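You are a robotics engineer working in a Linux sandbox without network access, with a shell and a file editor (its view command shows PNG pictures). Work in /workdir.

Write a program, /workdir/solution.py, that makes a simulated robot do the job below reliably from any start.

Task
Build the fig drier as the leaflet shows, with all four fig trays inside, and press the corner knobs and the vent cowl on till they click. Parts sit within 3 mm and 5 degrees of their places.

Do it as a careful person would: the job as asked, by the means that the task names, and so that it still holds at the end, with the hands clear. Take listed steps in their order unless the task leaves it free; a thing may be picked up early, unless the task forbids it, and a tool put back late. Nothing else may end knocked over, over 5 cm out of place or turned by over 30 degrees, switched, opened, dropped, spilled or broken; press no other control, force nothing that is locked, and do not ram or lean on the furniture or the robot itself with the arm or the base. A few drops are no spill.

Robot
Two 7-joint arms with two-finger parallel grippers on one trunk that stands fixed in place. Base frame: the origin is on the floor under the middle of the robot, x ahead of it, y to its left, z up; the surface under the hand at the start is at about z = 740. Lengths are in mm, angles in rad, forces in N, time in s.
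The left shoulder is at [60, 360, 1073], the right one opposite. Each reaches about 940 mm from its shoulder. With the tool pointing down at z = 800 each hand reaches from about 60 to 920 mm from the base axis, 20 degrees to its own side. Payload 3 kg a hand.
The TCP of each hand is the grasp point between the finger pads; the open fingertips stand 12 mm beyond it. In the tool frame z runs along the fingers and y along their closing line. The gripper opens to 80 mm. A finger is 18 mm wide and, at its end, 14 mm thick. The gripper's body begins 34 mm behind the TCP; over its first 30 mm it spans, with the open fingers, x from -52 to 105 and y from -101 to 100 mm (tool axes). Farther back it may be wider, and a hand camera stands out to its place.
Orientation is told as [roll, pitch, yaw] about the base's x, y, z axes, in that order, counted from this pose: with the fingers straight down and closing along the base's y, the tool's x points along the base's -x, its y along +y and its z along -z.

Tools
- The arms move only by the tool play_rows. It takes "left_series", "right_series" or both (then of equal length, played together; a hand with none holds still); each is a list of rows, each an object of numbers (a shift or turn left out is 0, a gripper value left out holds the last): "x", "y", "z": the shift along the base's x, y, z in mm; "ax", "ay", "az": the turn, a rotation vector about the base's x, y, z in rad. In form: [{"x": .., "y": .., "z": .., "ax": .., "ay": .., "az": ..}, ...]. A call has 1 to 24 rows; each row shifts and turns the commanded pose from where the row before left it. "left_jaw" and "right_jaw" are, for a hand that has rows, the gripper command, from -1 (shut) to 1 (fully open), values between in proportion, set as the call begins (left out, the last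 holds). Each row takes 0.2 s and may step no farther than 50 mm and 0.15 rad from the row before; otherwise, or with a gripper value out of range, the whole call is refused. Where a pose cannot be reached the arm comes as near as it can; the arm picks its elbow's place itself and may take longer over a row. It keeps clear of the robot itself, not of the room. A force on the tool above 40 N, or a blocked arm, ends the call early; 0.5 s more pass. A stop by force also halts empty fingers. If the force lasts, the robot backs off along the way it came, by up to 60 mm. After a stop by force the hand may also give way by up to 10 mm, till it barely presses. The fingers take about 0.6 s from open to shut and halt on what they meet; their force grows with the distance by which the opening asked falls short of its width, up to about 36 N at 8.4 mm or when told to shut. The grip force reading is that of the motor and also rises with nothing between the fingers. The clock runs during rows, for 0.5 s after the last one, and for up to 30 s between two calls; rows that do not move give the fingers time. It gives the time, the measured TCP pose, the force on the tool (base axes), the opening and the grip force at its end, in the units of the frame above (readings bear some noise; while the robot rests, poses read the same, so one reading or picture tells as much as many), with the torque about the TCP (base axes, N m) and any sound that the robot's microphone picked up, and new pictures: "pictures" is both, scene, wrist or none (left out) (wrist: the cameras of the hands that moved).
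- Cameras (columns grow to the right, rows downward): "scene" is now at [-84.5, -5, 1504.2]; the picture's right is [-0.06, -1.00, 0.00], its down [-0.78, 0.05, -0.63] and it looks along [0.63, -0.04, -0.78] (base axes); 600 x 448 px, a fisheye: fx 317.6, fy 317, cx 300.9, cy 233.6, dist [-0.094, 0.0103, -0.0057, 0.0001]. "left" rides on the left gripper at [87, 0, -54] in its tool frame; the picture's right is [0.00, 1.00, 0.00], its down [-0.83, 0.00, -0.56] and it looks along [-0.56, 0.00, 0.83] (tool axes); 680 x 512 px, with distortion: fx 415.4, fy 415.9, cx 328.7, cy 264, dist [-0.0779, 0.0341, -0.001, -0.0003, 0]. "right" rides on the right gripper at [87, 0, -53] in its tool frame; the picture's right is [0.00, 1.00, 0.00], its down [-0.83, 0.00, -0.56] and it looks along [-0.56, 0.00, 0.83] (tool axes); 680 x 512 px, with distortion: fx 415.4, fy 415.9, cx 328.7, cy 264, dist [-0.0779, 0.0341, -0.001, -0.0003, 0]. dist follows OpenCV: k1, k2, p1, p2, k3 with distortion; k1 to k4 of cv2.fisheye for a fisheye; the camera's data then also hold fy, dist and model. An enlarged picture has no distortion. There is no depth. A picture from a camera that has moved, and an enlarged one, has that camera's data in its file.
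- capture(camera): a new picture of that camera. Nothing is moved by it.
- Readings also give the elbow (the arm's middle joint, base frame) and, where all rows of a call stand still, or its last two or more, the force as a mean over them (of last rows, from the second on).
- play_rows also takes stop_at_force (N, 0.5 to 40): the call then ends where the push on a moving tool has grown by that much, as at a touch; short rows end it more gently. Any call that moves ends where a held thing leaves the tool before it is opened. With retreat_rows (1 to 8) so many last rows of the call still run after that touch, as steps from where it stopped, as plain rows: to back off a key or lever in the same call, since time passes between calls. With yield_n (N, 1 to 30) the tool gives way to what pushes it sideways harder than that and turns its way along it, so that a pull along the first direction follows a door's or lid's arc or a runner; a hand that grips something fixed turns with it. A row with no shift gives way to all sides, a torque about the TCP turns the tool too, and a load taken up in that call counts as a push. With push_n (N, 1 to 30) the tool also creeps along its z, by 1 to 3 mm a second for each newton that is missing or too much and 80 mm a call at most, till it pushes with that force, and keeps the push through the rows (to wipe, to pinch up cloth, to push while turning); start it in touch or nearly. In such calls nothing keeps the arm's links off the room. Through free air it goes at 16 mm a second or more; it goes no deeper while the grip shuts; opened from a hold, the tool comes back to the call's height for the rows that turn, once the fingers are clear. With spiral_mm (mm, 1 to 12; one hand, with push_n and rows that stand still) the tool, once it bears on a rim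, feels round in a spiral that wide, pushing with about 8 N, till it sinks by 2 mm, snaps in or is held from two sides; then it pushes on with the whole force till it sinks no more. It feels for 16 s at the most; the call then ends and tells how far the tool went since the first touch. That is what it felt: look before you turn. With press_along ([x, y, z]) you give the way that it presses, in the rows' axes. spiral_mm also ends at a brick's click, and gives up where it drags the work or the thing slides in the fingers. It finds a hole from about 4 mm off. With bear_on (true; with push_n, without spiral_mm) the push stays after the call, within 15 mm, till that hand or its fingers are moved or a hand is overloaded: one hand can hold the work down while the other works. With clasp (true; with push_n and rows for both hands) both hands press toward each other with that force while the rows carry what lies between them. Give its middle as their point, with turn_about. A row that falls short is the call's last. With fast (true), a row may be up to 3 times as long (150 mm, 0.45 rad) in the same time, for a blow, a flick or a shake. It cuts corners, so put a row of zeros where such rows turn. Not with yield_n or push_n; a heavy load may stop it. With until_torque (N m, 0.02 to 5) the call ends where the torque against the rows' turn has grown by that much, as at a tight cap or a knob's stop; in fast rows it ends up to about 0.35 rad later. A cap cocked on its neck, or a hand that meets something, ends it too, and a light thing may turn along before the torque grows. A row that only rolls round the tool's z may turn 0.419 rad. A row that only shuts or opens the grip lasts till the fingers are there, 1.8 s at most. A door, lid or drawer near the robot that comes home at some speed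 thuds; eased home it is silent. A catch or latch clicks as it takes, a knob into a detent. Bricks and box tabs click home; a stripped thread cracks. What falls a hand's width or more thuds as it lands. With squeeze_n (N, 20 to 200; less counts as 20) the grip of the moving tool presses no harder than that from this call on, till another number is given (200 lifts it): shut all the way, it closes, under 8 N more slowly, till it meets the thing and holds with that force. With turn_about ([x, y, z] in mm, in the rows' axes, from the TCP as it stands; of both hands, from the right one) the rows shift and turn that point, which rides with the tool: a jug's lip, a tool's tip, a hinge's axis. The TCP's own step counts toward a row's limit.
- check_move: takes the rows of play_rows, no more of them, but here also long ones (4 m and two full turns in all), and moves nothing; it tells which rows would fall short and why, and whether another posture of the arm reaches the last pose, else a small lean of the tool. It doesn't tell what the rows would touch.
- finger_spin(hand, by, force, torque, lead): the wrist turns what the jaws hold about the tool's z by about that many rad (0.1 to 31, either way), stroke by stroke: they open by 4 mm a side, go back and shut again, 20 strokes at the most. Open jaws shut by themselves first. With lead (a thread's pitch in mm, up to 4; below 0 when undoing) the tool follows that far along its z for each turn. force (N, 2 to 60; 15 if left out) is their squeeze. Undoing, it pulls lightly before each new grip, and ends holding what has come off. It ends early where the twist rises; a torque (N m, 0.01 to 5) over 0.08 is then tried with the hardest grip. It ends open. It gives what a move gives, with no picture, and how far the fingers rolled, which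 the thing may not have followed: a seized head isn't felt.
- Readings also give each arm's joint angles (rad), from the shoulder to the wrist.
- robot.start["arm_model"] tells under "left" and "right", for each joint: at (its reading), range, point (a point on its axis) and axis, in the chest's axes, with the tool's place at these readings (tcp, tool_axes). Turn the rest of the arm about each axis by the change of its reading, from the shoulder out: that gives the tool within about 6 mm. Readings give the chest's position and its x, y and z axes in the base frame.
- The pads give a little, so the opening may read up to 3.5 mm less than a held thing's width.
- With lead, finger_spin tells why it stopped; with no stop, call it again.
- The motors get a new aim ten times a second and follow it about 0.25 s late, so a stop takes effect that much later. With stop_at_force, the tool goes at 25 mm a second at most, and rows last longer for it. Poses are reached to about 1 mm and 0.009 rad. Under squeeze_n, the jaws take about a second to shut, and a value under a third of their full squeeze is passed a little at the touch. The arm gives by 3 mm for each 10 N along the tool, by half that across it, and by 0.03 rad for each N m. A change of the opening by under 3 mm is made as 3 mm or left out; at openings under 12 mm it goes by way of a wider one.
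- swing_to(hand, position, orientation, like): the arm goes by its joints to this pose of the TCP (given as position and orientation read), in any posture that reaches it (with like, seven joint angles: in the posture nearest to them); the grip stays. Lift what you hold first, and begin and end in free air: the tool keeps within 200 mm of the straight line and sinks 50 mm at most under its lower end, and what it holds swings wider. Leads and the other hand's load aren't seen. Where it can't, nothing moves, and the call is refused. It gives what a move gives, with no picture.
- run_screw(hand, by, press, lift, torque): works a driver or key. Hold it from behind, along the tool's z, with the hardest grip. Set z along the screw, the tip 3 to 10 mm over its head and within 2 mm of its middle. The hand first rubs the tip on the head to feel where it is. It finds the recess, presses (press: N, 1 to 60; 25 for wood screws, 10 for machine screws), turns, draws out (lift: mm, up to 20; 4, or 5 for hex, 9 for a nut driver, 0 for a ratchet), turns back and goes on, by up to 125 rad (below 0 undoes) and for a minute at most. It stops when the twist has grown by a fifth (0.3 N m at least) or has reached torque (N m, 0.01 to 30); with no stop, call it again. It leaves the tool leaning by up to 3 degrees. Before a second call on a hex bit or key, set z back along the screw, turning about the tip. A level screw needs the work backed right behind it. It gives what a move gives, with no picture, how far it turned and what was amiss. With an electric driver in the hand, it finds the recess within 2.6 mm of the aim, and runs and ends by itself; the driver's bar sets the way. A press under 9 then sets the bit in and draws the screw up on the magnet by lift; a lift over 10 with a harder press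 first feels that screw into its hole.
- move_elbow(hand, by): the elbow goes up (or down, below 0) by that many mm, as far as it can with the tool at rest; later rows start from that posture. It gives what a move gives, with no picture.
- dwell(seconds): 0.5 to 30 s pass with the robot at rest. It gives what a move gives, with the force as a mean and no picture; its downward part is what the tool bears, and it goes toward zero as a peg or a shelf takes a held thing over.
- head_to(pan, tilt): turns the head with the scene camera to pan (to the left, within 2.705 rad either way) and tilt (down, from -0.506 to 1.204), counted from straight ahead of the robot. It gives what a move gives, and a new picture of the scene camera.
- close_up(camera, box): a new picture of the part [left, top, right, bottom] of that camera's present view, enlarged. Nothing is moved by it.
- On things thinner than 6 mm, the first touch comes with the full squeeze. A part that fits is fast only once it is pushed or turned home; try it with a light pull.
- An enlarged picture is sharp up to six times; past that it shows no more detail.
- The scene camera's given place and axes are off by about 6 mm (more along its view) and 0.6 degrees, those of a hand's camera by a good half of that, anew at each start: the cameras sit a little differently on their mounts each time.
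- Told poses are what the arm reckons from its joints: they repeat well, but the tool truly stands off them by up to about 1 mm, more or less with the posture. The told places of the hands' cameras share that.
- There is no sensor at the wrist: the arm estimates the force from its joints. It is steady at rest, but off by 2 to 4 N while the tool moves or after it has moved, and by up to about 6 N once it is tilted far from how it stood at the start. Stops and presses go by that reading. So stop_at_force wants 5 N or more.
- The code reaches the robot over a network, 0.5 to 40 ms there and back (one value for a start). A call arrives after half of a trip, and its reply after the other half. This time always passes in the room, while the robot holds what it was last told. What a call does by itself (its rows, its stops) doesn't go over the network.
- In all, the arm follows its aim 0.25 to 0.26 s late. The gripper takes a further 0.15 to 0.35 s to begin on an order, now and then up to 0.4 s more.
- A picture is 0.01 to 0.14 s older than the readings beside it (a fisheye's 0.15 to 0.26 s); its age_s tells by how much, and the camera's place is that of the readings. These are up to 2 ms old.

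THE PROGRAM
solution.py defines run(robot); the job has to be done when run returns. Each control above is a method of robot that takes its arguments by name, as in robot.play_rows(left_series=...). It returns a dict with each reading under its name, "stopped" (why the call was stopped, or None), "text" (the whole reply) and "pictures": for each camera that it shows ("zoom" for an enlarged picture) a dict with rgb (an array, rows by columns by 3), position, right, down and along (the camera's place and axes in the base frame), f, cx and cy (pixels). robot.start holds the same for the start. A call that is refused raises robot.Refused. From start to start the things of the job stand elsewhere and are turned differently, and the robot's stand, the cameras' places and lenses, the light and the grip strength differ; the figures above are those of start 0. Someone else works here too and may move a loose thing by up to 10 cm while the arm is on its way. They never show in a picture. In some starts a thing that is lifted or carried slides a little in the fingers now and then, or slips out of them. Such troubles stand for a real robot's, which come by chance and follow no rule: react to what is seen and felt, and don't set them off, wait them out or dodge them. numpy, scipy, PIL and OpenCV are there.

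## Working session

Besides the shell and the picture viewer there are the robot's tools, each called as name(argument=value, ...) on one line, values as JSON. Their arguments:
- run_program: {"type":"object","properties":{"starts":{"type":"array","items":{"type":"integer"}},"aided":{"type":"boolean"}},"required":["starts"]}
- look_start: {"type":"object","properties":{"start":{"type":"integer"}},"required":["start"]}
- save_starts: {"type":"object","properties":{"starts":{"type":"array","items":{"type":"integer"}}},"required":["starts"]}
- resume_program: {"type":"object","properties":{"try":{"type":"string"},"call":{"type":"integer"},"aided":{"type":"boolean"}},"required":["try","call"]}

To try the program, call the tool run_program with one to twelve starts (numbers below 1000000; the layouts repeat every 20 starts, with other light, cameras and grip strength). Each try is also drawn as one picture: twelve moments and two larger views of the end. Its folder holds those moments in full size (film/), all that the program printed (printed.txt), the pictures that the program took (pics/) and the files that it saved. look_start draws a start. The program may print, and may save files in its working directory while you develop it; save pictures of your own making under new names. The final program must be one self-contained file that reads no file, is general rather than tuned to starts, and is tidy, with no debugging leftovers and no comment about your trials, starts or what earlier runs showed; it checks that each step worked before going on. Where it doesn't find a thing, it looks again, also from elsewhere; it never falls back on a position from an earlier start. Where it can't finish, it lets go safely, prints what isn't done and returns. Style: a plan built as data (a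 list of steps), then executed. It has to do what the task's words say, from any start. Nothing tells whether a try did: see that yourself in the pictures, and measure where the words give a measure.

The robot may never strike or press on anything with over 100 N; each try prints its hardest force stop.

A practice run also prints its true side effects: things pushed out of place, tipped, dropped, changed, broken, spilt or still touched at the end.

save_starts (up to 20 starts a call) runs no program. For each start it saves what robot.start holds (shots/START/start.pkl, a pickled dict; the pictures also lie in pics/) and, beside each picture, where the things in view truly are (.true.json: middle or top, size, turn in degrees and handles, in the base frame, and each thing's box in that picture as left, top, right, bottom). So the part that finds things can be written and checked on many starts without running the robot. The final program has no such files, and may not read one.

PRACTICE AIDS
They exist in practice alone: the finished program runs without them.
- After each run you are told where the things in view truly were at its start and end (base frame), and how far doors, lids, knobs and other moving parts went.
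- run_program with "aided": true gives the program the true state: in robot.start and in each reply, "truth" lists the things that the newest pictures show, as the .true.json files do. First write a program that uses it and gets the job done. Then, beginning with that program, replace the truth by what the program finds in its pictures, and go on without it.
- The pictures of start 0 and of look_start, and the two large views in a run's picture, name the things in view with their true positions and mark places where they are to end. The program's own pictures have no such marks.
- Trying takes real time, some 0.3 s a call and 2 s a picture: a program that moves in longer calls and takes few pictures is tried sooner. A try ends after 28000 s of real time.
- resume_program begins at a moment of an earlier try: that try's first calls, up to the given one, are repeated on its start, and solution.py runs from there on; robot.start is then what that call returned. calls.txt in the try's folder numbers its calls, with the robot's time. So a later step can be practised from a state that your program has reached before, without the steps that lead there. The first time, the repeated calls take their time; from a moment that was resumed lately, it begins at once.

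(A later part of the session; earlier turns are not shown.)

```bash
cd /workdir && cat src/60_arm.py src/70_bench.py
```

```text
# ---------------------------------------------------------------- an arm with its hand and camera

HAND_TO_WRIST, WRIST_OFFSET, ARM_LENGTH = 210.0, 88.0, 719.0
ROLL_MIDDLE, ROLL_RANGE, MOST_TILT = 0.785, 2.65, 1.0
LEAST_TURN = 0.006  # the arm follows neither smaller turns nor shifts of less than a whole millimetre
MOST_ROWS = 24
PLAIN_POSTURE = [0.0, 0.0, 0.0, 2.3, 0.0, 1.0]


class Setback(Exception):
    """Something did not work out; the step may be tried again."""


def row_of(step):
    return dict(zip(("x", "y", "z", "ax", "ay", "az"), map(float, step)))


def rows_through(poses):
    return [row_of([*(after - before)[:3, 3], *step_of(after @ inverse(before))[3:]])
            for before, after in zip(poses, poses[1:])]


class Arm:
    def __init__(self, robot, name, side):
        self.robot, self.name, self.side = robot, name, side
        self.shoulder = np.array([60.0, 360.0 * side, 1073.0])
        self.rest = at(330, 620 * side, 1050)
        self.read(robot.start)
        self.lens = View(robot.start["pictures"][name])
        self.mount = inverse(self.pose) @ self.lens.told
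        self.mount_error = self.posture_error = IDENTITY
        self.load = self.grip = self.lie = None  # the held part, the grip on it and its pose in the hand
        self.tries = 0                           # at seating it from that grip
        self.mate = None
        self.clicked = False

    def read(self, reply):
        self.reply = reply
        self.pose = at(*reply[self.name + "_position"])
        self.pose[:3, :3] = Rotation.from_euler("xyz", reply[self.name + "_orientation"]).as_matrix()
        self.opening = reply[self.name + "_width"]
        self.force = np.array(reply[self.name + "_wrist_force"])

    # What the arm can reach

    def wrist(self, pose):
        flange = moved(pose, (0, 0, HAND_TO_WRIST))
        outward = flange - self.shoulder
        return flange - WRIST_OFFSET * unit(outward - pose[:3, 2] * (outward @ pose[:3, 2]))

    def forearm_gap(self, pose, points):
        """How far the nearest of the points is from the forearm, which bulges to the left at the wrist."""
        wrist = self.wrist(pose)
        along = unit(self.shoulder - wrist)
        gaps = []
        for aside, length, radius in ((0, 380, 58), (78, 60, 52)):
            offsets = points - wrist - aside * unit(np.cross(along, pose[:3, 2]))
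            gaps.append(np.linalg.norm(offsets - np.clip(offsets @ along, 0, length)[:, None] * along, axis=1) - radius)
        return float(np.min(gaps, initial=np.inf))

    def slack(self, pose):
        """How much farther the arm could stretch."""
        return ARM_LENGTH - float(np.linalg.norm(self.wrist(pose) - self.shoulder))

    def easy_yaw(self, pose):
        """The yaw at which the last joint is in the middle of its range."""
        x, y = pose[:2, 3] - self.shoulder[:2]
        return math.atan2(y, x) - self.side * ROLL_MIDDLE

    def roll(self, pose):
        return wrapped(yaw_of(pose) - self.easy_yaw(pose))

    def strain(self, pose):
        """How awkward a pose is: best the hand is upright, faces away from the shoulder and has reach to spare."""
        return 8 * abs(self.roll(pose) - self.side * ROLL_MIDDLE) + 60 * tilt_of(pose) - min(self.slack(pose), 25)

    def reaches(self, pose, spare=6.0):
        tilt = tilt_of(pose)
        return tilt < MOST_TILT and abs(self.roll(pose)) < ROLL_RANGE - 0.6 * tilt and self.slack(pose) > spare

    def within_reach(self, pose):
        for _ in range(3):
            pose = at(*(max(0.0, 3.0 - self.slack(pose)) * unit(self.shoulder[:2] - pose[:2, 3]))) @ pose
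        return pose

    # Moving

    def way(self, start, goal, stride, turn=0.14):
        """Evenly spaced poses after start up to goal, turning the way that the last joint allows."""
        ends = []
        for pose in (start, goal):
            yaw = self.easy_yaw(pose) + self.roll(pose)
            ends.append(np.r_[step_of(pose @ at(yaw=-yaw)), yaw])
        change = ends[1] - ends[0]
        count = math.ceil(max(np.linalg.norm(change[:3]) / stride, (np.linalg.norm(change[3:6]) + abs(change[6])) / turn, 1))
        return [self.within_reach(motion(step) @ at(yaw=step[6])) for step in np.linspace(*ends, count + 1)[1:]]

    def play(self, rows, **options):
        """Plays the rows; returns why they were stopped, if they were."""
        self.posture_error = IDENTITY
        for first in range(0, len(rows), MOST_ROWS):
            self.read(self.robot.play_rows(**{self.name + "_series": rows[first:first + MOST_ROWS]}, **options))
            self.clicked |= any(sound in str(self.reply.get("heard")) for sound in ("snap", "click"))
            for arm in (self, self.mate):
                arm.check_load(self.reply)
            if self.reply["stopped"]:
                return self.reply["stopped"]
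        return None

    def check_load(self, reply):
        if self.load and (reply[self.name + "_width"] < min(self.grip.width - 4, 15)
                          or f"({self.name} hand): the held thing left" in str(reply["stopped"])):
            self.read(reply)
            self.load.lost = True
            raise Setback(f"the {self.let_go().kind.name} slipped out of the fingers")

    def move(self, *goals, start=None, stride=40.0, **options):
        """Goes through the goals, or, given a start, makes the steps that would lead from there through them."""
        poses = [self.pose if start is None else start]
        for goal in goals:
            poses += self.way(poses[-1], goal, stride)
        return self.play(rows_through(poses), **options)

    def go(self, *goals, stride=40.0):
        """A move through free air."""
        stopped = self.move(*goals, stride=stride)
        if stopped:
            raise Setback(f"the {self.name} arm was {stopped}")

    def lift(self, height, stride=10.0):
        self.go(raised(self.pose, height), stride=stride)

    def feel(self, shift, force=7.0, stride=3.0):
        """A slow shift that ends at a touch; returns whether it did."""
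        return bool(self.move(at(*shift) @ self.pose, stride=stride, stop_at_force=force))

    def press(self, force):
        """Presses down step by step, up to this force or a click; returns by how much the aim was lowered."""
        self.clicked, rest, travel = False, self.force[2], 0.0
        while not self.clicked and self.force[2] - rest < force and travel < 1.5 * force:
            travel += 3.0
            if self.play([{"z": -1.0}] * 3):
                break
        return travel

    def settle(self, goal, point=(0.0, 0.0, 0.0)):
        """Goes to the goal and corrects the pose until a point of the hand is where the goal has it."""
        self.go(goal, stride=20.0)
        for may_turn in (True, True, False, False):
            turn = step_of(goal @ inverse(self.pose))[3:]
            turn *= may_turn * (np.abs(turn) > LEAST_TURN)
            lever = moved(motion([0, 0, 0, *turn]), self.pose[:3, :3] @ point)
            shift = np.round(0.85 * (moved(goal, point) - self.pose[:3, 3] - lever))
            if not (turn.any() or shift.any()):
                return
            self.play([row_of([*shift, *turn])])

    def raise_elbow(self):
        """Brings an elbow that has sunk to one side back up, so that the forearm comes down from above."""
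        sideways = unit(np.cross(UP, self.wrist(self.pose) - self.shoulder))
        if abs((self.reply[self.name + "_elbow"] - self.shoulder) @ sideways) > 120:
            self.read(self.robot.move_elbow(hand=self.name, by=200))

    def untwist(self):
        """Swings the arm, far from everything, back into its plain posture if its upper arm has twisted."""
        joints = list(self.reply[self.name + "_joint angles"])
        if abs(joints[2]) > 0.8:
            try:
                self.read(self.robot.swing_to(hand=self.name, position=self.reply[self.name + "_position"],
                                              orientation=self.reply[self.name + "_orientation"],
                                              like=PLAIN_POSTURE + joints[6:]))
            except self.robot.Refused:
                self.raise_elbow()

    def set_jaws(self, opening):
        if abs(opening - self.opening) > 2:
            self.play([{"x": 0.0}] * 2, **{self.name + "_jaw": opening / 40.0 - 1.0})

    def held(self):
        """The pose of the part in the hand."""
        return self.pose @ self.lie

    def let_go(self):
        part, self.load = self.load, None
        part.pose = self.held()
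        self.set_jaws(self.grip.opening)
        return part

    def body(self):
        return hand_shape(round(self.opening))

    # Looking

    def looking_at(self, point, distance, yaw, pitch=0.0):
        """The hand's pose that has a point before its camera, well below the fingers in the picture."""
        turned = at(yaw=yaw) @ pitched(pitch)
        return at(*(point - moved(turned @ self.mount, distance * np.array([0.0, -0.17, 0.985])))) @ turned

    def look(self, points):
        """An enlarged picture of these points."""
        error = self.mount_error @ self.posture_error
        self.lens.pose = self.pose @ self.mount @ error
        picture = self.robot.close_up(camera=self.name, box=self.lens.box_around(points))["pictures"]["zoom"]
        return View(picture, error, [(Shape(meshes=self.body().boxes[:6]), self.pose), (self.mate.body(), self.mate.pose)])


# ---------------------------------------------------------------- the table and what is on it

TABLE_Z = 740.0
AREA = np.array([[505.0, -720.0], [940.0, 720.0]])  # where parts may lie; behind it stands the leaflet
EMPTY_HEIGHT, LOAD_HEIGHT, BERTH = 220.0, 45.0, 25.0  # over the table, and from what stands on it


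def around(pose, radius, height=0.0):
    return moved(upright(pose), circle(radius, 0.0, 12) + circle(radius, height, 12))


def surroundings(shape, pose, margin):
    """The corners of a box that holds the shape with a margin."""
    return moved(pose, list(itertools.product(*(shape.bounds + [[-margin], [margin]]).T)))


class Bench:
    """Knows where the parts are and moves the hands among them."""

    def __init__(self, robot):
        self.robot = robot
        self.arms = self.right, self.left = Arm(robot, "right", -1), Arm(robot, "left", 1)
        self.right.mate, self.left.mate = self.left, self.right
        self.parts = []
        self.table_z = TABLE_Z
        self.building = False

    def all_of(self, kind):
        return [part for part in self.parts if part.kind is kind]

    @property
    def base(self):
        return self.all_of(BASES)[0]

    def standing(self, *but):
        return [part for part in self.parts if part not in (*but, self.left.load, self.right.load)]

    def nearer_arm(self, part):
        return max(self.arms, key=lambda arm: arm.slack(part.pose))

    def is_on_table(self, part):
        return part.kind.marks and abs(part.pose[2, 3] - self.table_z) < 4 and tilt_of(part.pose) < 0.06

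    def assembly(self, holder):
        """The base or the rack with all that sits in it. Trays lie too loosely to be measured by."""
        members = [(part.kind.shape, part.seat) for part in self.parts if part.holder is holder]
        return Shape.joined([(holder.kind.shape, IDENTITY)] + [member for member in members if member[0] is not TRAY],
                            [member for member in members if member[0] is TRAY])

    def put_at(self, holder, pose):
        holder.pose = pose
        for part in self.parts:
            if part.holder is holder:
                part.note(pose @ part.seat)

    def obstacles(self, *but):
        return np.vstack([np.zeros((0, 3))] + [part.points() for part in self.standing(*but)])

    def is_clear(self, arm, pose, opening, points, margin=3.0):
        """Whether the hand can come down to just before a pose, and from there along its fingers into it."""
        hand = hand_shape(opening)
        if hand.lowest(pose) < self.table_z:
            return False
        points = points[np.abs(points - pose[:3, 3]).max(1) < 450]
        return not (arm.forearm_gap(pose, points) < margin + 2 or hand.escape(backed(pose, 35), UP, points, margin)
                    or hand.escape(backed(pose, margin - 0.5), pose[:3, 2], points, margin))

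    def can_go(self, *moves):
        """Whether the joints allow some (arm, pose), one after the other; if a hand leans much, the robot is asked."""
        if all(tilt_of(goal) < 0.55 for _, goal in moves):
            return True
        poses = {arm: [arm.pose] for arm in self.arms}
        for arm, goal in moves:
            way = arm.way(arm.pose, backed(goal, 80), 300.0, 0.8) + [goal]
            poses[arm] += way
            poses[arm.mate] += poses[arm.mate][-1:] * len(way)
        return "fall short" not in self.robot.check_move(**{arm.name + "_series": rows_through(poses[arm])
                                                            for arm in self.arms})["text"]

    def headroom(self, bodies, height):
        """How far some (shape, pose) have to rise to be this high over the table and over all that stands on it."""
        points = self.obstacles()
        points = points[points[:, 2] > self.table_z + height - BERTH]
        return max(max(self.table_z + height - shape.lowest(pose), shape.escape(pose, UP, points, BERTH))
                   for shape, pose in bodies)

    def overhead(self, arm, pose):
        """The pose straight above this one in which the hand, and its load, keep clear of everything."""
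        load = [(arm.load.kind.shape, pose @ arm.lie)] if arm.load else []
        return raised(pose, self.headroom([(arm.body(), pose), *load], LOAD_HEIGHT if load else EMPTY_HEIGHT))

    def cross(self, arm, goal):
        """Up, across and down to the goal. A load is carried no higher than it has to be."""
        level = min(arm.pose[2, 3], goal[2, 3])
        poses = [raised(pose, level - pose[2, 3]) for pose in (arm.pose, *arm.way(arm.pose, goal, 38.0))]
        heights = ndimage.maximum_filter1d([self.overhead(arm, pose)[2, 3] for pose in poses], 3)
        if arm.load:
            heights[[0, -1]] = np.maximum(heights[[0, -1]], (arm.pose[2, 3], goal[2, 3]))
        else:
            heights = np.maximum(heights, np.linspace(arm.pose[2, 3], goal[2, 3], len(poses)))
        heights = np.minimum(np.maximum.accumulate(heights), np.maximum.accumulate(heights[::-1])[::-1])
        arm.go(*(raised(pose, height - level) for pose, height in zip(poses, heights)))
        arm.raise_elbow()
        if arm.pose[2, 3] > goal[2, 3] + 2:
            arm.go(goal)

    def post(self, arm):
        """The pose from which an idle hand watches the drier."""
        return arm.looking_at(moved(self.base.pose, (0, 0, 150)), 520, -1.0 * arm.side, -0.45)

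    def withdraw(self, arm, place):
        if misfit_of(arm.pose, place)[0] > 40:
            self.cross(arm, place)
            arm.untwist()

    def travel(self, arm, goal):
        """Goes to the goal, the other hand having withdrawn."""
        mate = arm.mate
        watches = self.building and mate.side * (self.post(mate)[1, 3] - goal[1, 3]) > 120
        self.withdraw(mate, self.post(mate) if watches else mate.rest)
        if apart(arm.pose, goal) < 30 and misfit_of(arm.pose, goal)[1] < 0.15:
            arm.go(goal)
        else:
            self.cross(arm, goal)

    def park(self):
        for arm in sorted(self.arms, key=lambda arm: -arm.side * arm.pose[1, 3]):
            self.withdraw(arm, arm.rest)
```

```bash
cd /workdir && cat src/72_scout.py
```

```text
# ---------------------------------------------------------------- looking

# How far off a pose may be, along and about its own axes.
ON_A_PLANE = (6.0, 6.0, 0.7, 0.002, 0.002, 0.06)
IN_THE_RACK = (3.0, 3.0, 1.0, 0.005, 0.02, 0.02)
LOOSELY_SEATED = (3.0, 3.0, 3.0, 0.02, 0.02, 0.02)
MOVED = (60.0, 60.0, 0.7, 0.002, 0.002, 0.2)
ANYHOW = (8.0, 8.0, 8.0, 0.12, 0.12, 0.12)
DRIER_PLAY = (3.0, 3.0, 0.7, 0.003, 0.003, 0.02)
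BETWEEN_THE_ARMS = (1.2, 1.2, 1.2, 0.002, 0.002, 0.003)
MOST_SEARCHES = 3


class Scout(Bench):
    """Finds the parts and measures them."""

    def __init__(self, robot):
        super().__init__(robot)
        self.head_error = IDENTITY

    # Looking over the table

    def head_views(self):
        self.park()
        lens = View(self.robot.head_to(pan=0.0, tilt=0.8)["pictures"]["scene"], self.head_error)
        boxes = [lens.box_around(around(at(AREA[:, 0].mean(), y, self.table_z), 230, 60)) for y in (440, 0, -440)]
        return [View(self.robot.close_up(camera="scene", box=box)["pictures"]["zoom"], self.head_error)
                for box in boxes]

    @staticmethod
    def is_taken(kind, pose, others):
        """Whether a part of this kind could not stand there for the others."""
        core = moved(pose, circle(0.2 * kind.spacing, 0.0))
        return any(other.kind.shape.gap(moved(inverse(other.pose), core)) < 0 for other in others)

    def candidates(self, views, kind, low, high, others, blockers=()):
        """The places at which the views show a part of this kind on the table, the likeliest first."""
        shape, found = FULL_RACK if kind is RACKS else kind.shape, []
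        for guess, alike in search(views, kind, np.maximum(low, AREA[0]), np.minimum(high, AREA[1]), self.table_z):
            if not self.is_taken(kind, guess, others):
                starts = [(0, shift, 0, 0, 0, 0) for shift in (-20, -10, 0, 10, 20)] if kind is RACKS else (None,)
                pose, agreement = fit(views, shape, guess, ON_A_PLANE, blockers, starts=starts)
                if agreement > kind.least_agreement:
                    found.append((upright(pose), alike * agreement))
        return [pose for pose, merit in sorted(found, key=lambda entry: -entry[1]) if merit > kind.least_merit]

    def enter(self, views, kinds):
        """Notes the parts in the views that are still missing; a small one only if a close look bears it out."""
        for kind in kinds:
            missing = len(self.all_of(kind)) < kind.count
            for pose in self.candidates(views, kind, *AREA, self.parts) if missing else ():
                if len(self.all_of(kind)) < kind.count and not self.is_taken(kind, pose, self.parts):
                    if kind is BASES and pose[1, 1] < pose[0, 1]:
                        pose = pose @ at(yaw=math.pi)  # its front is the opening that faces the left arm
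                    self.parts.append(part := Part(kind, pose))
                    if kind.round and not self.visit(self.nearer_arm(part), part):
                        self.parts.remove(part)
                    if kind is RACKS:
                        self.parts += [Part(FRAMES, pose @ seat, part, seat) for seat in FRAMES_IN_RACK]
                        self.parts += [Part(SCREENS, pose @ seat, part, seat) for seat in SCREENS_IN_RACK]

    def survey(self, views, needed):
        """Finds the parts in the head's views, and with the hands' cameras those needed that do not show there."""
        self.parts = []
        self.enter(views, needed)
        for arm, y, yaw in ((self.right, -440, 0), (self.right, -200, 0), (self.right, -560, 0.8),
                            (self.left, 0, -0.5), (self.left, 230, 0), (self.left, 480, 0)):
            for x in (700, 500):
                if any(len(self.all_of(kind)) < kind.count for kind in needed):
                    self.travel(arm, at(x, y, 1040, yaw))
                    self.enter([arm.look(around(at(x + 100, y, self.table_z), 400))], needed)
        for kind in needed:
            if not self.all_of(kind):
                raise Setback(f"no {kind.name} was found")
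            self.parts += [Part(kind, self.all_of(kind)[0].pose, lost=True) for _ in range(kind.count - len(self.all_of(kind)))]

    def free_area(self, views):
        """The corners of the piece of the table on which things can be set down."""
        pose, agreement = fit(views, TABLE, at(AREA[0, 0] + 5, 0, self.table_z), (10, 100, 0.7, 0.002, 0.002, 0.003),
                              starts=[(0, y, 0, 0, 0, 0) for y in range(-160, 161, 10)])
        corners = moved(pose, [(8, 635, 0), (8, -635, 0)]) if agreement > 1.4 * CLEAR_SIGHT else np.zeros((0, 3))
        points = np.vstack([self.obstacles(), corners])[:, :2]
        return np.array([points.min(0), np.minimum(points.max(0), AREA[1])])

    # Looking at one part

    def blockers(self, part, pose):
        return [(other.kind.shape, other.pose) for other in self.standing(part)
                if apart(other.pose, pose) < 420 and not other.lost and other.holder is not part]

    def sight(self, arm, part):
        """Measures a part at its last place; returns whether it is still there."""
        kind = part.kind
        spread = ON_A_PLANE if self.is_on_table(part) else IN_THE_RACK if part.holder else LOOSELY_SEATED
        view = arm.look(surroundings(kind.shape, part.pose, 15))
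        pose, agreement = fit([view], kind.shape, part.pose, spread, self.blockers(part, part.pose))
        least = CLEAR_SIGHT * (0.6 if part.stray and not self.is_on_table(part) else 1.0)
        shift = np.linalg.norm(moved(pose, kind.middle) - moved(part.pose, kind.middle))
        there = agreement > least and shift < (20 if part.stray and agreement > 1.5 * CLEAR_SIGHT else 7)
        if there:
            part.note(pose)
        return there

    def visit(self, arm, part, yaw=0.0):
        """Looks for a part from high up, where it is seen even if it has been moved; returns whether it was."""
        kind, spot = part.kind, part.pose[:2, 3]
        if part.holder:
            self.overlook(arm, part.holder, yaw)
            return True
        self.travel(arm, self.overhead(arm, at(*part.pose[:3, 3], yaw) @ at(x=-60)))
        view = arm.look(around(part.pose, np.linalg.norm(kind.shape.bounds[1, :2]) + 120, kind.top[2]))
        others = [other for other in self.standing(part) if apart(other.pose, part.pose) > kind.spacing / 2]
        blockers = self.blockers(part, part.pose)
        poses = self.candidates([view], kind, spot - 125, spot + 125, others, blockers)
        if kind is COWLS:  # from above it may have just the table's colour
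            pose, agreement = scan([view], kind.shape, part.pose, MOVED, blockers, count=40000)
            poses = [upright(pose)] if agreement > 1.2 * CLEAR_SIGHT else poses
        if poses:
            part.note(poses[0] if kind.count == 1 else min(poses, key=lambda pose: apart(pose, part.pose)))
        part.lost = not poses
        return bool(poses)

    def overlook(self, arm, holder, yaw=0.0):
        self.travel(arm, self.overhead(arm, arm.looking_at(moved(holder.pose, 90 * UP), 400, yaw)))
        self.locate(arm, holder)

    def locate(self, arm, holder):
        """Measures the rack or the drier as a whole, even if it has been moved, from elsewhere if need be."""
        shape, guess, mate = self.assembly(holder), upright(holder.pose, self.table_z), arm.mate
        blockers = self.blockers(holder, guess) + ([(mate.load.kind.shape, mate.held())] if mate.load else [])
        for yaw in (None, 1.0, 1.5):
            if yaw:
                self.cross(arm, self.overhead(arm, arm.looking_at(moved(guess, 90 * UP), 520, -yaw * arm.side, -0.3)))
            views = [arm.look(surroundings(shape, guess, 90))]
            guesses = RACKS.spun(guess) if holder.kind is RACKS else [guess]
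            guesses += [scan(views, shape, guess, spread, blockers, 40000)[0] for spread in (np.divide(MOVED, 2), MOVED)]
            pose, agreement = best_of(*(method(views, shape, upright(pose, self.table_z), ON_A_PLANE, blockers)
                                        for pose in guesses for method in (fit, scan)))
            if agreement > CLEAR_SIGHT * (1.0 if apart(pose, guess) < 20 else 1.25) \
                    and views[0].inside(views[0].pixels(moved(pose, shape.bounds.mean(0))), 60):
                return self.put_at(holder, pose)
        raise Setback(f"the {holder.kind.name} is not where it was")

    def sight_load(self, arm, cameras, play):
        """Measures how the part lies in the hand."""
        shape = arm.load.kind.shape
        sights = [(camera.look(surroundings(shape, arm.held(), 15)), shape, ()) for camera in cameras]
        step, traces = adjust(sights, lambda step: [arm.pose @ motion(step) @ arm.lie] * len(sights), play)
        if agreement_of(traces) > 0.7 * CLEAR_SIGHT:
            arm.lie = motion(step) @ arm.lie

    def measure(self, arm, part):
        """Measures the drier and a part at it together, with both hands' cameras; returns the part's pose on the base."""
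        watcher, kind, shape = arm.mate, part.kind, self.assembly(self.base)
        guess = arm.held() if part is arm.load else part.pose
        pivot, play = (arm.pose, kind.play) if part is arm.load else (guess, LOOSELY_SEATED)
        near = arm.look(surroundings(kind.shape, guess, 30))
        far = watcher.look(np.vstack([surroundings(shape, self.base.pose, 0), surroundings(kind.shape, guess, 0)]))

        def place(unknowns):
            base = upright(self.base.pose, self.table_z)
            drier, pose = base @ motion(unknowns[:6]), pivot @ motion(unknowns[6:12]) @ inverse(pivot) @ guess
            skew = base @ motion(unknowns[12:]) @ inverse(base)
            return drier, pose, skew @ drier, skew @ pose

        def attempt(start):
            drier, pose = place(start)[:2]
            sights = [(view, *seen) for view in (near, far)
                      for seen in ((shape, [(kind.shape, pose)]), (kind.shape, [(shape, drier)]))]
            unknowns, traces = adjust(sights, place, (*DRIER_PLAY, *play, *BETWEEN_THE_ARMS), start=start)
            return agreement_of(traces[1::2]), agreement_of(traces[::2]), unknowns

        seen, drier_seen, unknowns = attempt(np.zeros(18))
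        if drier_seen < 1.25 * CLEAR_SIGHT:
            on_base = inverse(self.base.pose) @ guess
            self.locate(watcher, self.base)
            if part is not arm.load:
                pivot = guess = self.base.pose @ on_base
            seen, drier_seen, unknowns = attempt(np.zeros(18))
        for spread in (np.divide(ANYHOW, 2), ANYHOW):
            if seen < 1.5 * kind.clear_sight:
                slid = scan([near, far], kind.shape, guess, spread, [(shape, place(unknowns)[0])])[0]
                other = attempt(np.r_[unknowns[:6], step_of(inverse(pivot) @ slid @ inverse(guess) @ pivot), unknowns[12:]])
                seen, drier_seen, unknowns = other if other[0] > seen + 0.04 else (seen, drier_seen, unknowns)
        if seen < kind.clear_sight or drier_seen < 0.7 * CLEAR_SIGHT:
            part.lost = part is not arm.load
            raise Setback(f"the {kind.name} is not seen at the drier")
        drier, pose, skewed, _ = place(unknowns)
        watcher.posture_error = inverse(far.told @ watcher.mount_error) @ drier @ inverse(skewed) @ far.pose
        self.put_at(self.base, drier)
        part.pose = pose
        if part is arm.load:
            arm.lie = inverse(arm.pose) @ pose
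        return inverse(drier) @ pose

    # Looking for a part that is lost

    def views_around(self, point, radius):
        """Pictures of what lies about a point, from all the sides that the hands can get to."""
        views, yaws = [], [2.8, 1.9, 0.95, 0.0, -0.95, -1.9, -2.8]
        for yaw in yaws if self.right.pose[1, 3] > -self.left.pose[1, 3] else yaws[::-1]:
            poses = {arm: self.overhead(arm, arm.looking_at(point, 380, yaw, -0.2)) for arm in self.arms}
            arm = max(self.arms, key=lambda arm: arm.reaches(poses[arm], -30) * (arm.slack(poses[arm]) + 30))
            if arm.reaches(poses[arm], -30):
                arm.set_jaws(80)
                self.travel(arm, poses[arm])
                views.append(arm.look(ball(radius, 0.0) + point))
        return views

    def may_lie(self, part, pose):
        """Whether a pose is neither in the table, nor at the leaflet, nor that of another such part."""
        middle = moved(pose, part.kind.middle)
        return middle[2] > self.table_z and middle[0] < AREA[1, 0] + 10 \
            and all(np.linalg.norm(middle - moved(other.pose, part.kind.middle)) > 12
                    for other in self.standing(part) if other.kind is part.kind and not other.lost)

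    def inspect(self, part, guess):
        """Looks closely at a place; returns whether the part lies there, about as guessed or turned over."""
        kind, before = part.kind, part.pose
        views = self.views_around(moved(guess, kind.middle), np.linalg.norm(kind.shape.bounds[1] - kind.middle) + 25)
        pose, agreement, blockers = guess, 0.0, self.blockers(part, guess)
        for _ in range(2):
            pose, agreement = best_of((pose, agreement), *(scan(views, kind.shape, start, ANYHOW, blockers)
                                                           for start in kind.flipped(pose)))
        if agreement < CLEAR_SIGHT or not self.may_lie(part, pose):
            return False
        if kind is SCREENS:  # it is alike either way up, and topples over the edge that it lands on
            pose = min(pose, pose @ at(z=SCREEN_HEIGHT) @ rolled(math.pi),
                       key=lambda pose: apart(pose, before) + pose[2, 3])
        part.note(pose)
        part.holder, part.lost, part.stray, part.doubts, part.searches = None, False, True, 0, 0
        return True

    def recover(self, part):
        """Finds a lost part, near its last place or else anywhere on the table."""
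        last = moved(part.pose, part.kind.middle)[:2]
        elsewhere = [np.array([AREA[:, 0].mean(), y]) for y in (-520, -180, 180, 520)]
        spots = [last, *sorted(elsewhere, key=lambda spot: np.linalg.norm(spot - last))]
        part.searches += 1
        for spot in spots if part.searches <= MOST_SEARCHES else ():
            views = self.views_around(np.r_[spot, self.table_z + 50], 260)
            low, high = np.maximum(spot - 260, AREA[0] - 60), np.minimum(spot + 260, AREA[1] + 60)
            hunt = Hunt(views, self.blockers(part, at(*spot)), part.kind,
                        np.r_[low, self.table_z - CELL], np.r_[high, self.table_z + 310])
            if any(self.may_lie(part, guess) and self.inspect(part, guess) for guess in hunt.guesses(3 * part.searches)):
                return self.park()
        raise Setback(f"a {part.kind.name} is nowhere to be seen")

    def find(self, kind):
        """The parts of a kind that wait to be built in, after looking for all that is lost."""
        for part in self.standing():
            if part.lost:
                self.recover(part)
        return [part for part in self.standing() if part.kind is kind and part.holder is not self.base]

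    # Finding how the cameras truly sit

    def calibrate_hand(self, arm, part):
        """Finds how the hand's camera truly sits, from one part seen from several sides."""
        shape, guess, seen = part.kind.shape, part.pose, []
        for yaw, pitch in ((0, 0), (-1.2, 0), (0, 0.4), (1.57, 0), (2.3, 0.2), (3.0, 0)):
            arm.go(arm.looking_at(guess[:3, 3], 305, -arm.side * yaw, pitch))
            view = arm.look(moved(guess, 1.3 * shape.points))
            pose, _ = fit([view], shape, guess, (10, 10, 3, 0.001, 0.001, 0.03), reaches=(12, 8, 6, 4, 3, 2),
                          starts=[(x, y, 0, 0, 0, 0) for x in (-9, 0, 9) for y in (-9, 0, 9)])
            pose, agreement = fit([view], shape, pose, (5, 5, 5, 0.02, 0.02, 0.02), reaches=(2, *FINE))
            if agreement < part.kind.least_agreement:
                raise Setback(f"the {part.kind.name} was lost from sight")
            seen.append((view.told, inverse(view.pose) @ pose))

        def misfit(unknowns):
            back = inverse(guess @ at(*unknowns[6:]))
            errors = [step_of(back @ told @ motion(unknowns[:6]) @ local) for told, local in seen]
            return np.r_[(errors / np.array([0.3, 0.3, 0.4, 0.002, 0.002, 0.002])).ravel(),
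                         unknowns[:3] / 3, unknowns[3:6] / 0.005]

        result = least_squares(misfit, np.zeros(10), x_scale=[1, 1, 1, 0.01, 0.01, 0.01, 1, 1, 1, 0.01], loss="soft_l1")
        if np.abs(result.fun.reshape(-1, 6)[:, :3]).max() > 8:
            raise Setback(f"the views of the {part.kind.name} do not agree")
        arm.mount_error = motion(result.x[:6])
        part.pose = guess @ at(*result.x[6:])

    def calibrate_head(self, views, known):
        """Finds how the head's camera truly sits, from parts that the hands have measured."""
        pairs = []
        for part in known:
            spot = part.pose[:2, 3]
            for pose in self.candidates(views, part.kind, spot - 40, spot + 40, [])[:1]:
                turn = yaw_of(part.pose) - yaw_of(pose)
                corners = [(x, y, 10) for x, y in both(70, 60)]
                pairs.append((moved(pose @ at(yaw=turn - wrapped(turn, math.pi)), corners), moved(part.pose, corners)))
        if not pairs:
            raise Setback("the head's camera does not show what the hands saw")
        seen, true = (np.vstack(points) for points in zip(*pairs))
        view = views[1]
        told = view.told

        def rays(camera, points):
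            local = moved(inverse(camera), points)
            return local / np.linalg.norm(local, axis=1, keepdims=True)

        def misfit(step):
            camera = told @ motion(step)
            return np.r_[1000 * (rays(camera, true) - rays(view.pose, seen)).ravel(), step[:3] / 6, step[3:] / 0.01]

        step = least_squares(misfit, np.zeros(6), x_scale=[1, 1, 1, 0.001, 0.001, 0.001]).x
        self.head_error = motion(step)
        return [View(view.picture, self.head_error) for view in views]
```

```bash
cd /workdir && cat src/75_handler.py src/90_plan.py
```

```text
# ---------------------------------------------------------------- taking, passing and putting down


@dataclass(eq=False)
class Hold:
    """A way for an arm to take a part where it lies."""
    arm: Arm
    part: Part
    pose: np.ndarray  # the part's, spun to suit the grip
    grip: Grip

    @cached_property
    def hand(self):
        return self.pose @ self.grip.pose


@lru_cache(maxsize=None)
def landing(kind, grip):
    """A part's pose as it meets the table: upright, or a round one as nearly so as the hand's body allows."""
    if grip.rough is not None:
        return grip.rough
    for lean in sorted(0.08 * np.arange(-40, 41), key=abs) if kind.round else ():
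        pose = raised(pitched(lean), -kind.shape.lowest(pitched(lean)))
        if hand_shape(grip.opening).lowest(pose @ grip.pose) > 1.0:
            return pose
    return IDENTITY


class Handler(Scout):
    """Moves the parts about."""

    def __init__(self, robot):
        super().__init__(robot)
        self.misses = []  # hand poses in which the fingers did not get their part
        self.known_area = AREA

    @staticmethod
    def holds(arm, part, place, grips):
        """The ways in which an arm reaches a part that lies in this place."""
        found = (Hold(arm, part, pose, grip) for pose in part.kind.spun(place) for grip in grips)
        return [hold for hold in found if arm.reaches(hold.hand)]

    def cost(self, hold):
        missed = sum((misfit_of(hold.hand, pose) < (10, 0.5)).all() for pose in self.misses)
        behind = moved(hold.hand, [(0, 101, 34), (0, -101, 34), (-105, 0, 36)])[:, 0].max() - AREA[1, 0]
        return hold.arm.strain(hold.hand) + hold.grip.cost + 150 * missed + 5 * max(behind, 0.0)

    def rough_holds(self, arm, part):
        """Ways to get hold of a round part just to move it, however it lies and however tight its place."""
        points, middle = part.points(), moved(part.pose, part.kind.middle)
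        foot, outward = points[:, 2].min(), arm.easy_yaw(part.pose) + arm.side * ROLL_MIDDLE
        attitudes = [at(yaw=outward) @ pitched(-lean) @ rolled(sway) @ at(yaw=yaw - outward)
                     for lean in (0.0, 0.1, 0.15, 0.2, 0.25, 0.3) for sway in (0.0, 0.2, -0.2) for yaw in turns(36)]
        attitudes += [at(yaw=yaw) @ pitched(lean) for lean in (0.5, -0.5, 0.7, -0.7) for yaw in turns(36)]
        for attitude, aside in itertools.product(attitudes, (0, 4, -4, 7, -7)):
            hand = at(*middle) @ attitude @ at(x=aside)
            width = np.ptp(points @ hand[:3, 1])
            opening = round(width) + 10
            rise = max(3.0 + abs(aside), foot + 2 - hand_shape(opening).lowest(hand))
            if rise < FINGERTIP - 1 and arm.reaches(hand := backed(hand, rise)):
                grip = Grip(inverse(part.pose) @ hand, width, opening, cost=10 * (width + rise) + 200 * tilt_of(hand),
                            rough=at(*-part.pose[:2, 3], -foot) @ part.pose)
                yield Hold(arm, part, part.pose, grip)

    def all_holds(self, part):
        holds = [hold for arm in self.arms for hold in self.holds(arm, part, part.pose, part.kind.grips)]
        holds += [hold for arm in self.arms if part.kind.round for hold in self.rough_holds(arm, part)]
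        return sorted(holds, key=self.cost)

    def is_clear_hold(self, hold, points, margin):
        return self.is_clear(hold.arm, hold.hand, hold.grip.opening, points, margin)

    def is_open(self, hold, margin=3.0):
        return self.is_clear_hold(hold, self.obstacles(hold.part), margin) and self.can_go((hold.arm, hold.hand))

    def open_holds(self, holds):
        """The first few holds that are open, those ahead that leave the hand room to spare."""
        for margin in (3.0, 1.0):
            found = list(itertools.islice((hold for hold in holds if self.is_open(hold, margin)), 8))
            if found:
                break
        return sorted(found, key=lambda hold: not self.is_open(hold, 7.0))

    def close_on(self, arm, part, grip):
        """From just before a part, looks at it once more, goes in and shuts the fingers on it."""
        if part is not arm.mate.load and not self.sight(arm, part):
            trouble = f"the {part.kind.name} is not where it was"
        else:
            goal = part.pose @ grip.pose
            arm.settle(backed(goal, 26))
            touched = arm.feel(-goal[:3, 2] * (26 + 6 * grip.pinch), 8, stride=2 if grip.pinch else 4)
            trouble = f"the fingers met something beside the {part.kind.name}"
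            if not touched or (inverse(goal) @ arm.pose)[2, 3] < 2 + grip.pinch:
                if touched and grip.pinch:
                    arm.go(backed(arm.pose, -1.5))
                arm.set_jaws(0)
                if abs(arm.opening - grip.width) < (4 if grip.rough is None else 10):
                    arm.load, arm.grip, arm.lie, arm.tries = part, grip, inverse(grip.pose), 0
                    part.holder, part.doubts = None, 0
                    return
                trouble = f"the fingers missed the {part.kind.name}"
                arm.set_jaws(grip.opening)
            self.misses.append(goal)
        arm.go(backed(arm.pose, 45), stride=15)
        part.doubts += 1
        part.lost = part is not arm.mate.load and (part.stray or part.doubts > 1)
        raise Setback(trouble)

    def pick(self, hold):
        """Picks a part up unless it turns out to have been moved; returns whether it did."""
        arm, part = hold.arm, hold.part
        part.pose = hold.pose
        if part.holder or self.is_on_table(part) and not part.stray:
            arm.set_jaws(80)
            if not self.visit(arm, part, yaw_of(hold.hand)) or (misfit_of(part.pose, hold.pose) > (12, 0.15)).any():
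                return False
        arm.set_jaws(hold.grip.opening)
        self.travel(arm, backed(part.pose @ hold.grip.pose, 35))
        self.close_on(arm, part, hold.grip)
        if part.kind is TRAYS and self.building:
            on_base = moved(inverse(self.base.pose), part.points())
            if BASE.gap(on_base) < -10 and on_base[:, 1].mean() > 30:  # it sticks out of the drier
                arm.go(at(*self.base.pose[:3, :3] @ (0, 110 - on_base[:, 1].min(), 3)) @ arm.pose, stride=8)
        arm.lift(30)
        if hold.grip.pinch:
            self.sight_load(arm, [arm], ANYHOW)
        return True

    def put_down(self, arm, pose):
        self.travel(arm, raised(pose, 25) @ inverse(arm.lie))
        self.sight_load(arm, [arm], arm.load.kind.play)
        arm.settle(raised(pose, 20) @ inverse(arm.lie))
        arm.feel((0, 0, -22), 6, stride=2)
        part = arm.let_go()
        part.lost, part.stray = tilt_of(pose) > 0.1, False
        part.pose = part.pose if part.lost else upright(part.pose, pose[2, 3])
        arm.go(backed(arm.pose, 35), stride=10)

    def free_spots(self, part, keep_off):
        """Places on the table for a part, the nearest first, that keep clear of these poses of the base."""
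        kind, (low, high) = part.kind, self.known_area
        others, points = self.standing(part), self.obstacles(part)
        spots = [at(x, y, self.table_z, yaw) for x in np.arange(low[0], high[0], 15) for y in np.arange(low[1], high[1], 15)
                 for yaw in ((0.0,) if kind.round else (0.0, QUARTER))]
        room = kind.room + 10
        if kind.round and tilt_of(part.pose) > 0.1:  # it may roll, and the hand may have to take it from any side
            low, room = low + (40, 0), 125
        for spot in sorted(spots, key=lambda spot: apart(spot, part.pose)):
            outline = moved(spot, kind.shape.points[::3])
            if ((outline[:, :2] > low) & (outline[:, :2] < high)).all() \
                    and all(BASE.gap(moved(inverse(pose), outline)) > room for pose in keep_off) \
                    and not self.is_taken(kind, spot, others) \
                    and kind.shape.gap(moved(inverse(spot), points)) > (35 if kind.round else 15):
                yield spot

    def landing_at(self, spot, arm, part, grip):
        """A pose at the spot in which the arm can set down a part that it holds by this grip, if there is one."""
        poses = [pose @ landing(part.kind, grip) for pose in part.kind.spun(spot)]
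        for pose in sorted(poses, key=lambda pose: arm.strain(pose @ grip.pose)):
            if arm.reaches(pose @ grip.pose, 15) and self.is_open(Hold(arm, part, pose, grip)):
                return pose
        return None

    def shift(self, part, spots):
        """Sets a part down, as upright as can be, at the first of the spots to which an arm can carry it."""
        holds = self.open_holds(sorted(self.all_holds(part), key=lambda hold: tilt_of(landing(part.kind, hold.grip))
                                       + 4 * (hold.grip.rough is not None)))
        for spot, hold in ((spot, hold) for spot in (spots if holds else ()) for hold in holds):
            pose = self.landing_at(spot, hold.arm, part, hold.grip)
            if pose is not None:
                if self.pick(hold):
                    self.put_down(hold.arm, pose)
                return True
        return False

    def put_back(self, arm):
        """Sets down what the hand holds: in its place in the rack, or on the table."""
        part = arm.load
        if part.kind.marks:
            poses = (self.landing_at(spot, arm, part, arm.grip) for spot in self.free_spots(part, [self.base.pose]))
        else:
            poses = (pose for pose in part.kind.spun(self.all_of(RACKS)[0].pose @ part.seat)
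                     if arm.reaches(pose @ arm.grip.pose, 0))
        flat = at(*arm.held()[:2, 3], self.table_z) @ at(*-arm.held()[:3, 3]) @ arm.held()
        flat = raised(flat, self.headroom([(part.kind.shape, flat)], BERTH) - BERTH)
        self.put_down(arm, next((pose for pose in poses if pose is not None), flat))

    def meetings(self, giver, kind, held, grip):
        """Poses in the air, the best first, in which a part that is held so can be taken by the other hand."""
        hand, ups = hand_shape(80), [held[:3, 2], grip.pose[:3, 2]][::giver.side]
        if abs(ups[0] @ ups[1]) > 0.5 or hand.escape(grip.pose, grip.pose[:3, 2], moved(held, hand.skin), 20):
            return []
        turn = Rotation.align_vectors([(0, 1, 1), (0, -1, 1)], ups)[0].as_rotvec()
        found = []
        for y, yaw in itertools.product((0, 130, -130, 260, -260), (0, 0.35, -0.35)):
            pose = at(620, y, self.table_z + 200, yaw) @ motion([0, 0, 0, *turn]) @ at(*-kind.middle)
            hands = ((giver, held), (giver.mate, grip.pose))
            if all(arm.reaches(pose @ place, 40) for arm, place in hands):
                pose = raised(pose, -200)
                rise = self.headroom([(kind.shape, pose)] + [(hand, pose @ place) for _, place in hands], LOAD_HEIGHT)
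                found.append((rise + sum(arm.strain(pose @ place) for arm, place in hands), raised(pose, rise + 15)))
        return [pose for _, pose in sorted(found, key=lambda entry: entry[0])]

    def hand_over(self, giver, grip, pose):
        """Passes the held part to the other hand, which takes it by this grip."""
        taker, part = giver.mate, giver.load
        self.withdraw(taker, taker.rest)
        self.cross(giver, pose @ inverse(giver.lie))
        taker.set_jaws(80)
        self.cross(taker, at(x=-90) @ backed(giver.held() @ grip.pose, 110))  # so as not to see it edge on
        for play in (ANYHOW, LOOSELY_SEATED):
            self.sight_load(giver, self.arms, play)
        part.pose, part.stray = giver.held(), True
        taker.go(*(backed(part.pose @ grip.pose, distance) for distance in (110, 35)), stride=20)
        taker.set_jaws(grip.opening)
        self.close_on(taker, part, grip)
        giver.let_go()
        giver.go(backed(giver.pose, 110), stride=15)
        self.withdraw(giver, giver.rest)
        self.sight_load(taker, [taker], part.kind.play)


# ---------------------------------------------------------------- the plan

TRIES = 10
CLEAR_AWAY = ("take the hands clear", Builder.finish)
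PLAN = [
    ("find the parts", Builder.look_round),
    ("calibrate the right hand's camera", Builder.calibrate, "right", ROOFS),
    ("calibrate the left hand's camera", Builder.calibrate, "left", TRAYS),
    ("take stock of the parts", Builder.take_stock),
    ("clear a place to build at", Builder.clear_site),
    ("peg the nearer side frame into the base", Builder.build_in, FRAMES, NEAR_SEAT, Builder.stand_in),
    ("draw the base within reach", Builder.site_base, NEAR_SEAT),
    ("peg the other side frame into the base", Builder.build_in, FRAMES, FAR_SEAT, Builder.stand_in),
    ("bring out the parts that the drier would hide", Builder.gather),
    ("slide the back screen down", Builder.build_in, SCREENS, BACK_SEAT, Builder.stand_in),
    *((f"slide fig tray {number} in", Builder.build_in, TRAYS, seat, Builder.slide_in)
      for number, seat in enumerate(TRAY_SEATS, 1)),
    ("slide the front screen down", Builder.build_in, SCREENS, FRONT_SEAT, Builder.stand_in),
    ("set the roof on the pegs", Builder.build_in, ROOFS, ROOF_SEAT, Builder.stand_in),
    *((f"press corner knob {number} on till it clicks", Builder.build_in, KNOBS, seat, Builder.set_on)
      for number, seat in enumerate(KNOB_SEATS, 1)),
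    ("press the vent cowl on till it clicks", Builder.build_in, COWLS, COWL_SEAT, Builder.set_on),
    CLEAR_AWAY,
]


def carry_out(builder, name, action, *arguments):
    """Tries a step a few times; returns whether it was done."""
    for _ in range(TRIES):
        try:
            action(builder, *arguments)
            return True
        except (Setback, builder.robot.Refused) as trouble:
            print(f"{name}: {trouble}")
    return False


def run(robot):
    builder = Builder(robot)
    for number, step in enumerate(PLAN):
        if not carry_out(builder, *step):
            carry_out(builder, *CLEAR_AWAY)
            print("Not done: " + "; ".join(name for name, *_ in PLAN[number:]))
            return
    print("The fig drier is built.")
```

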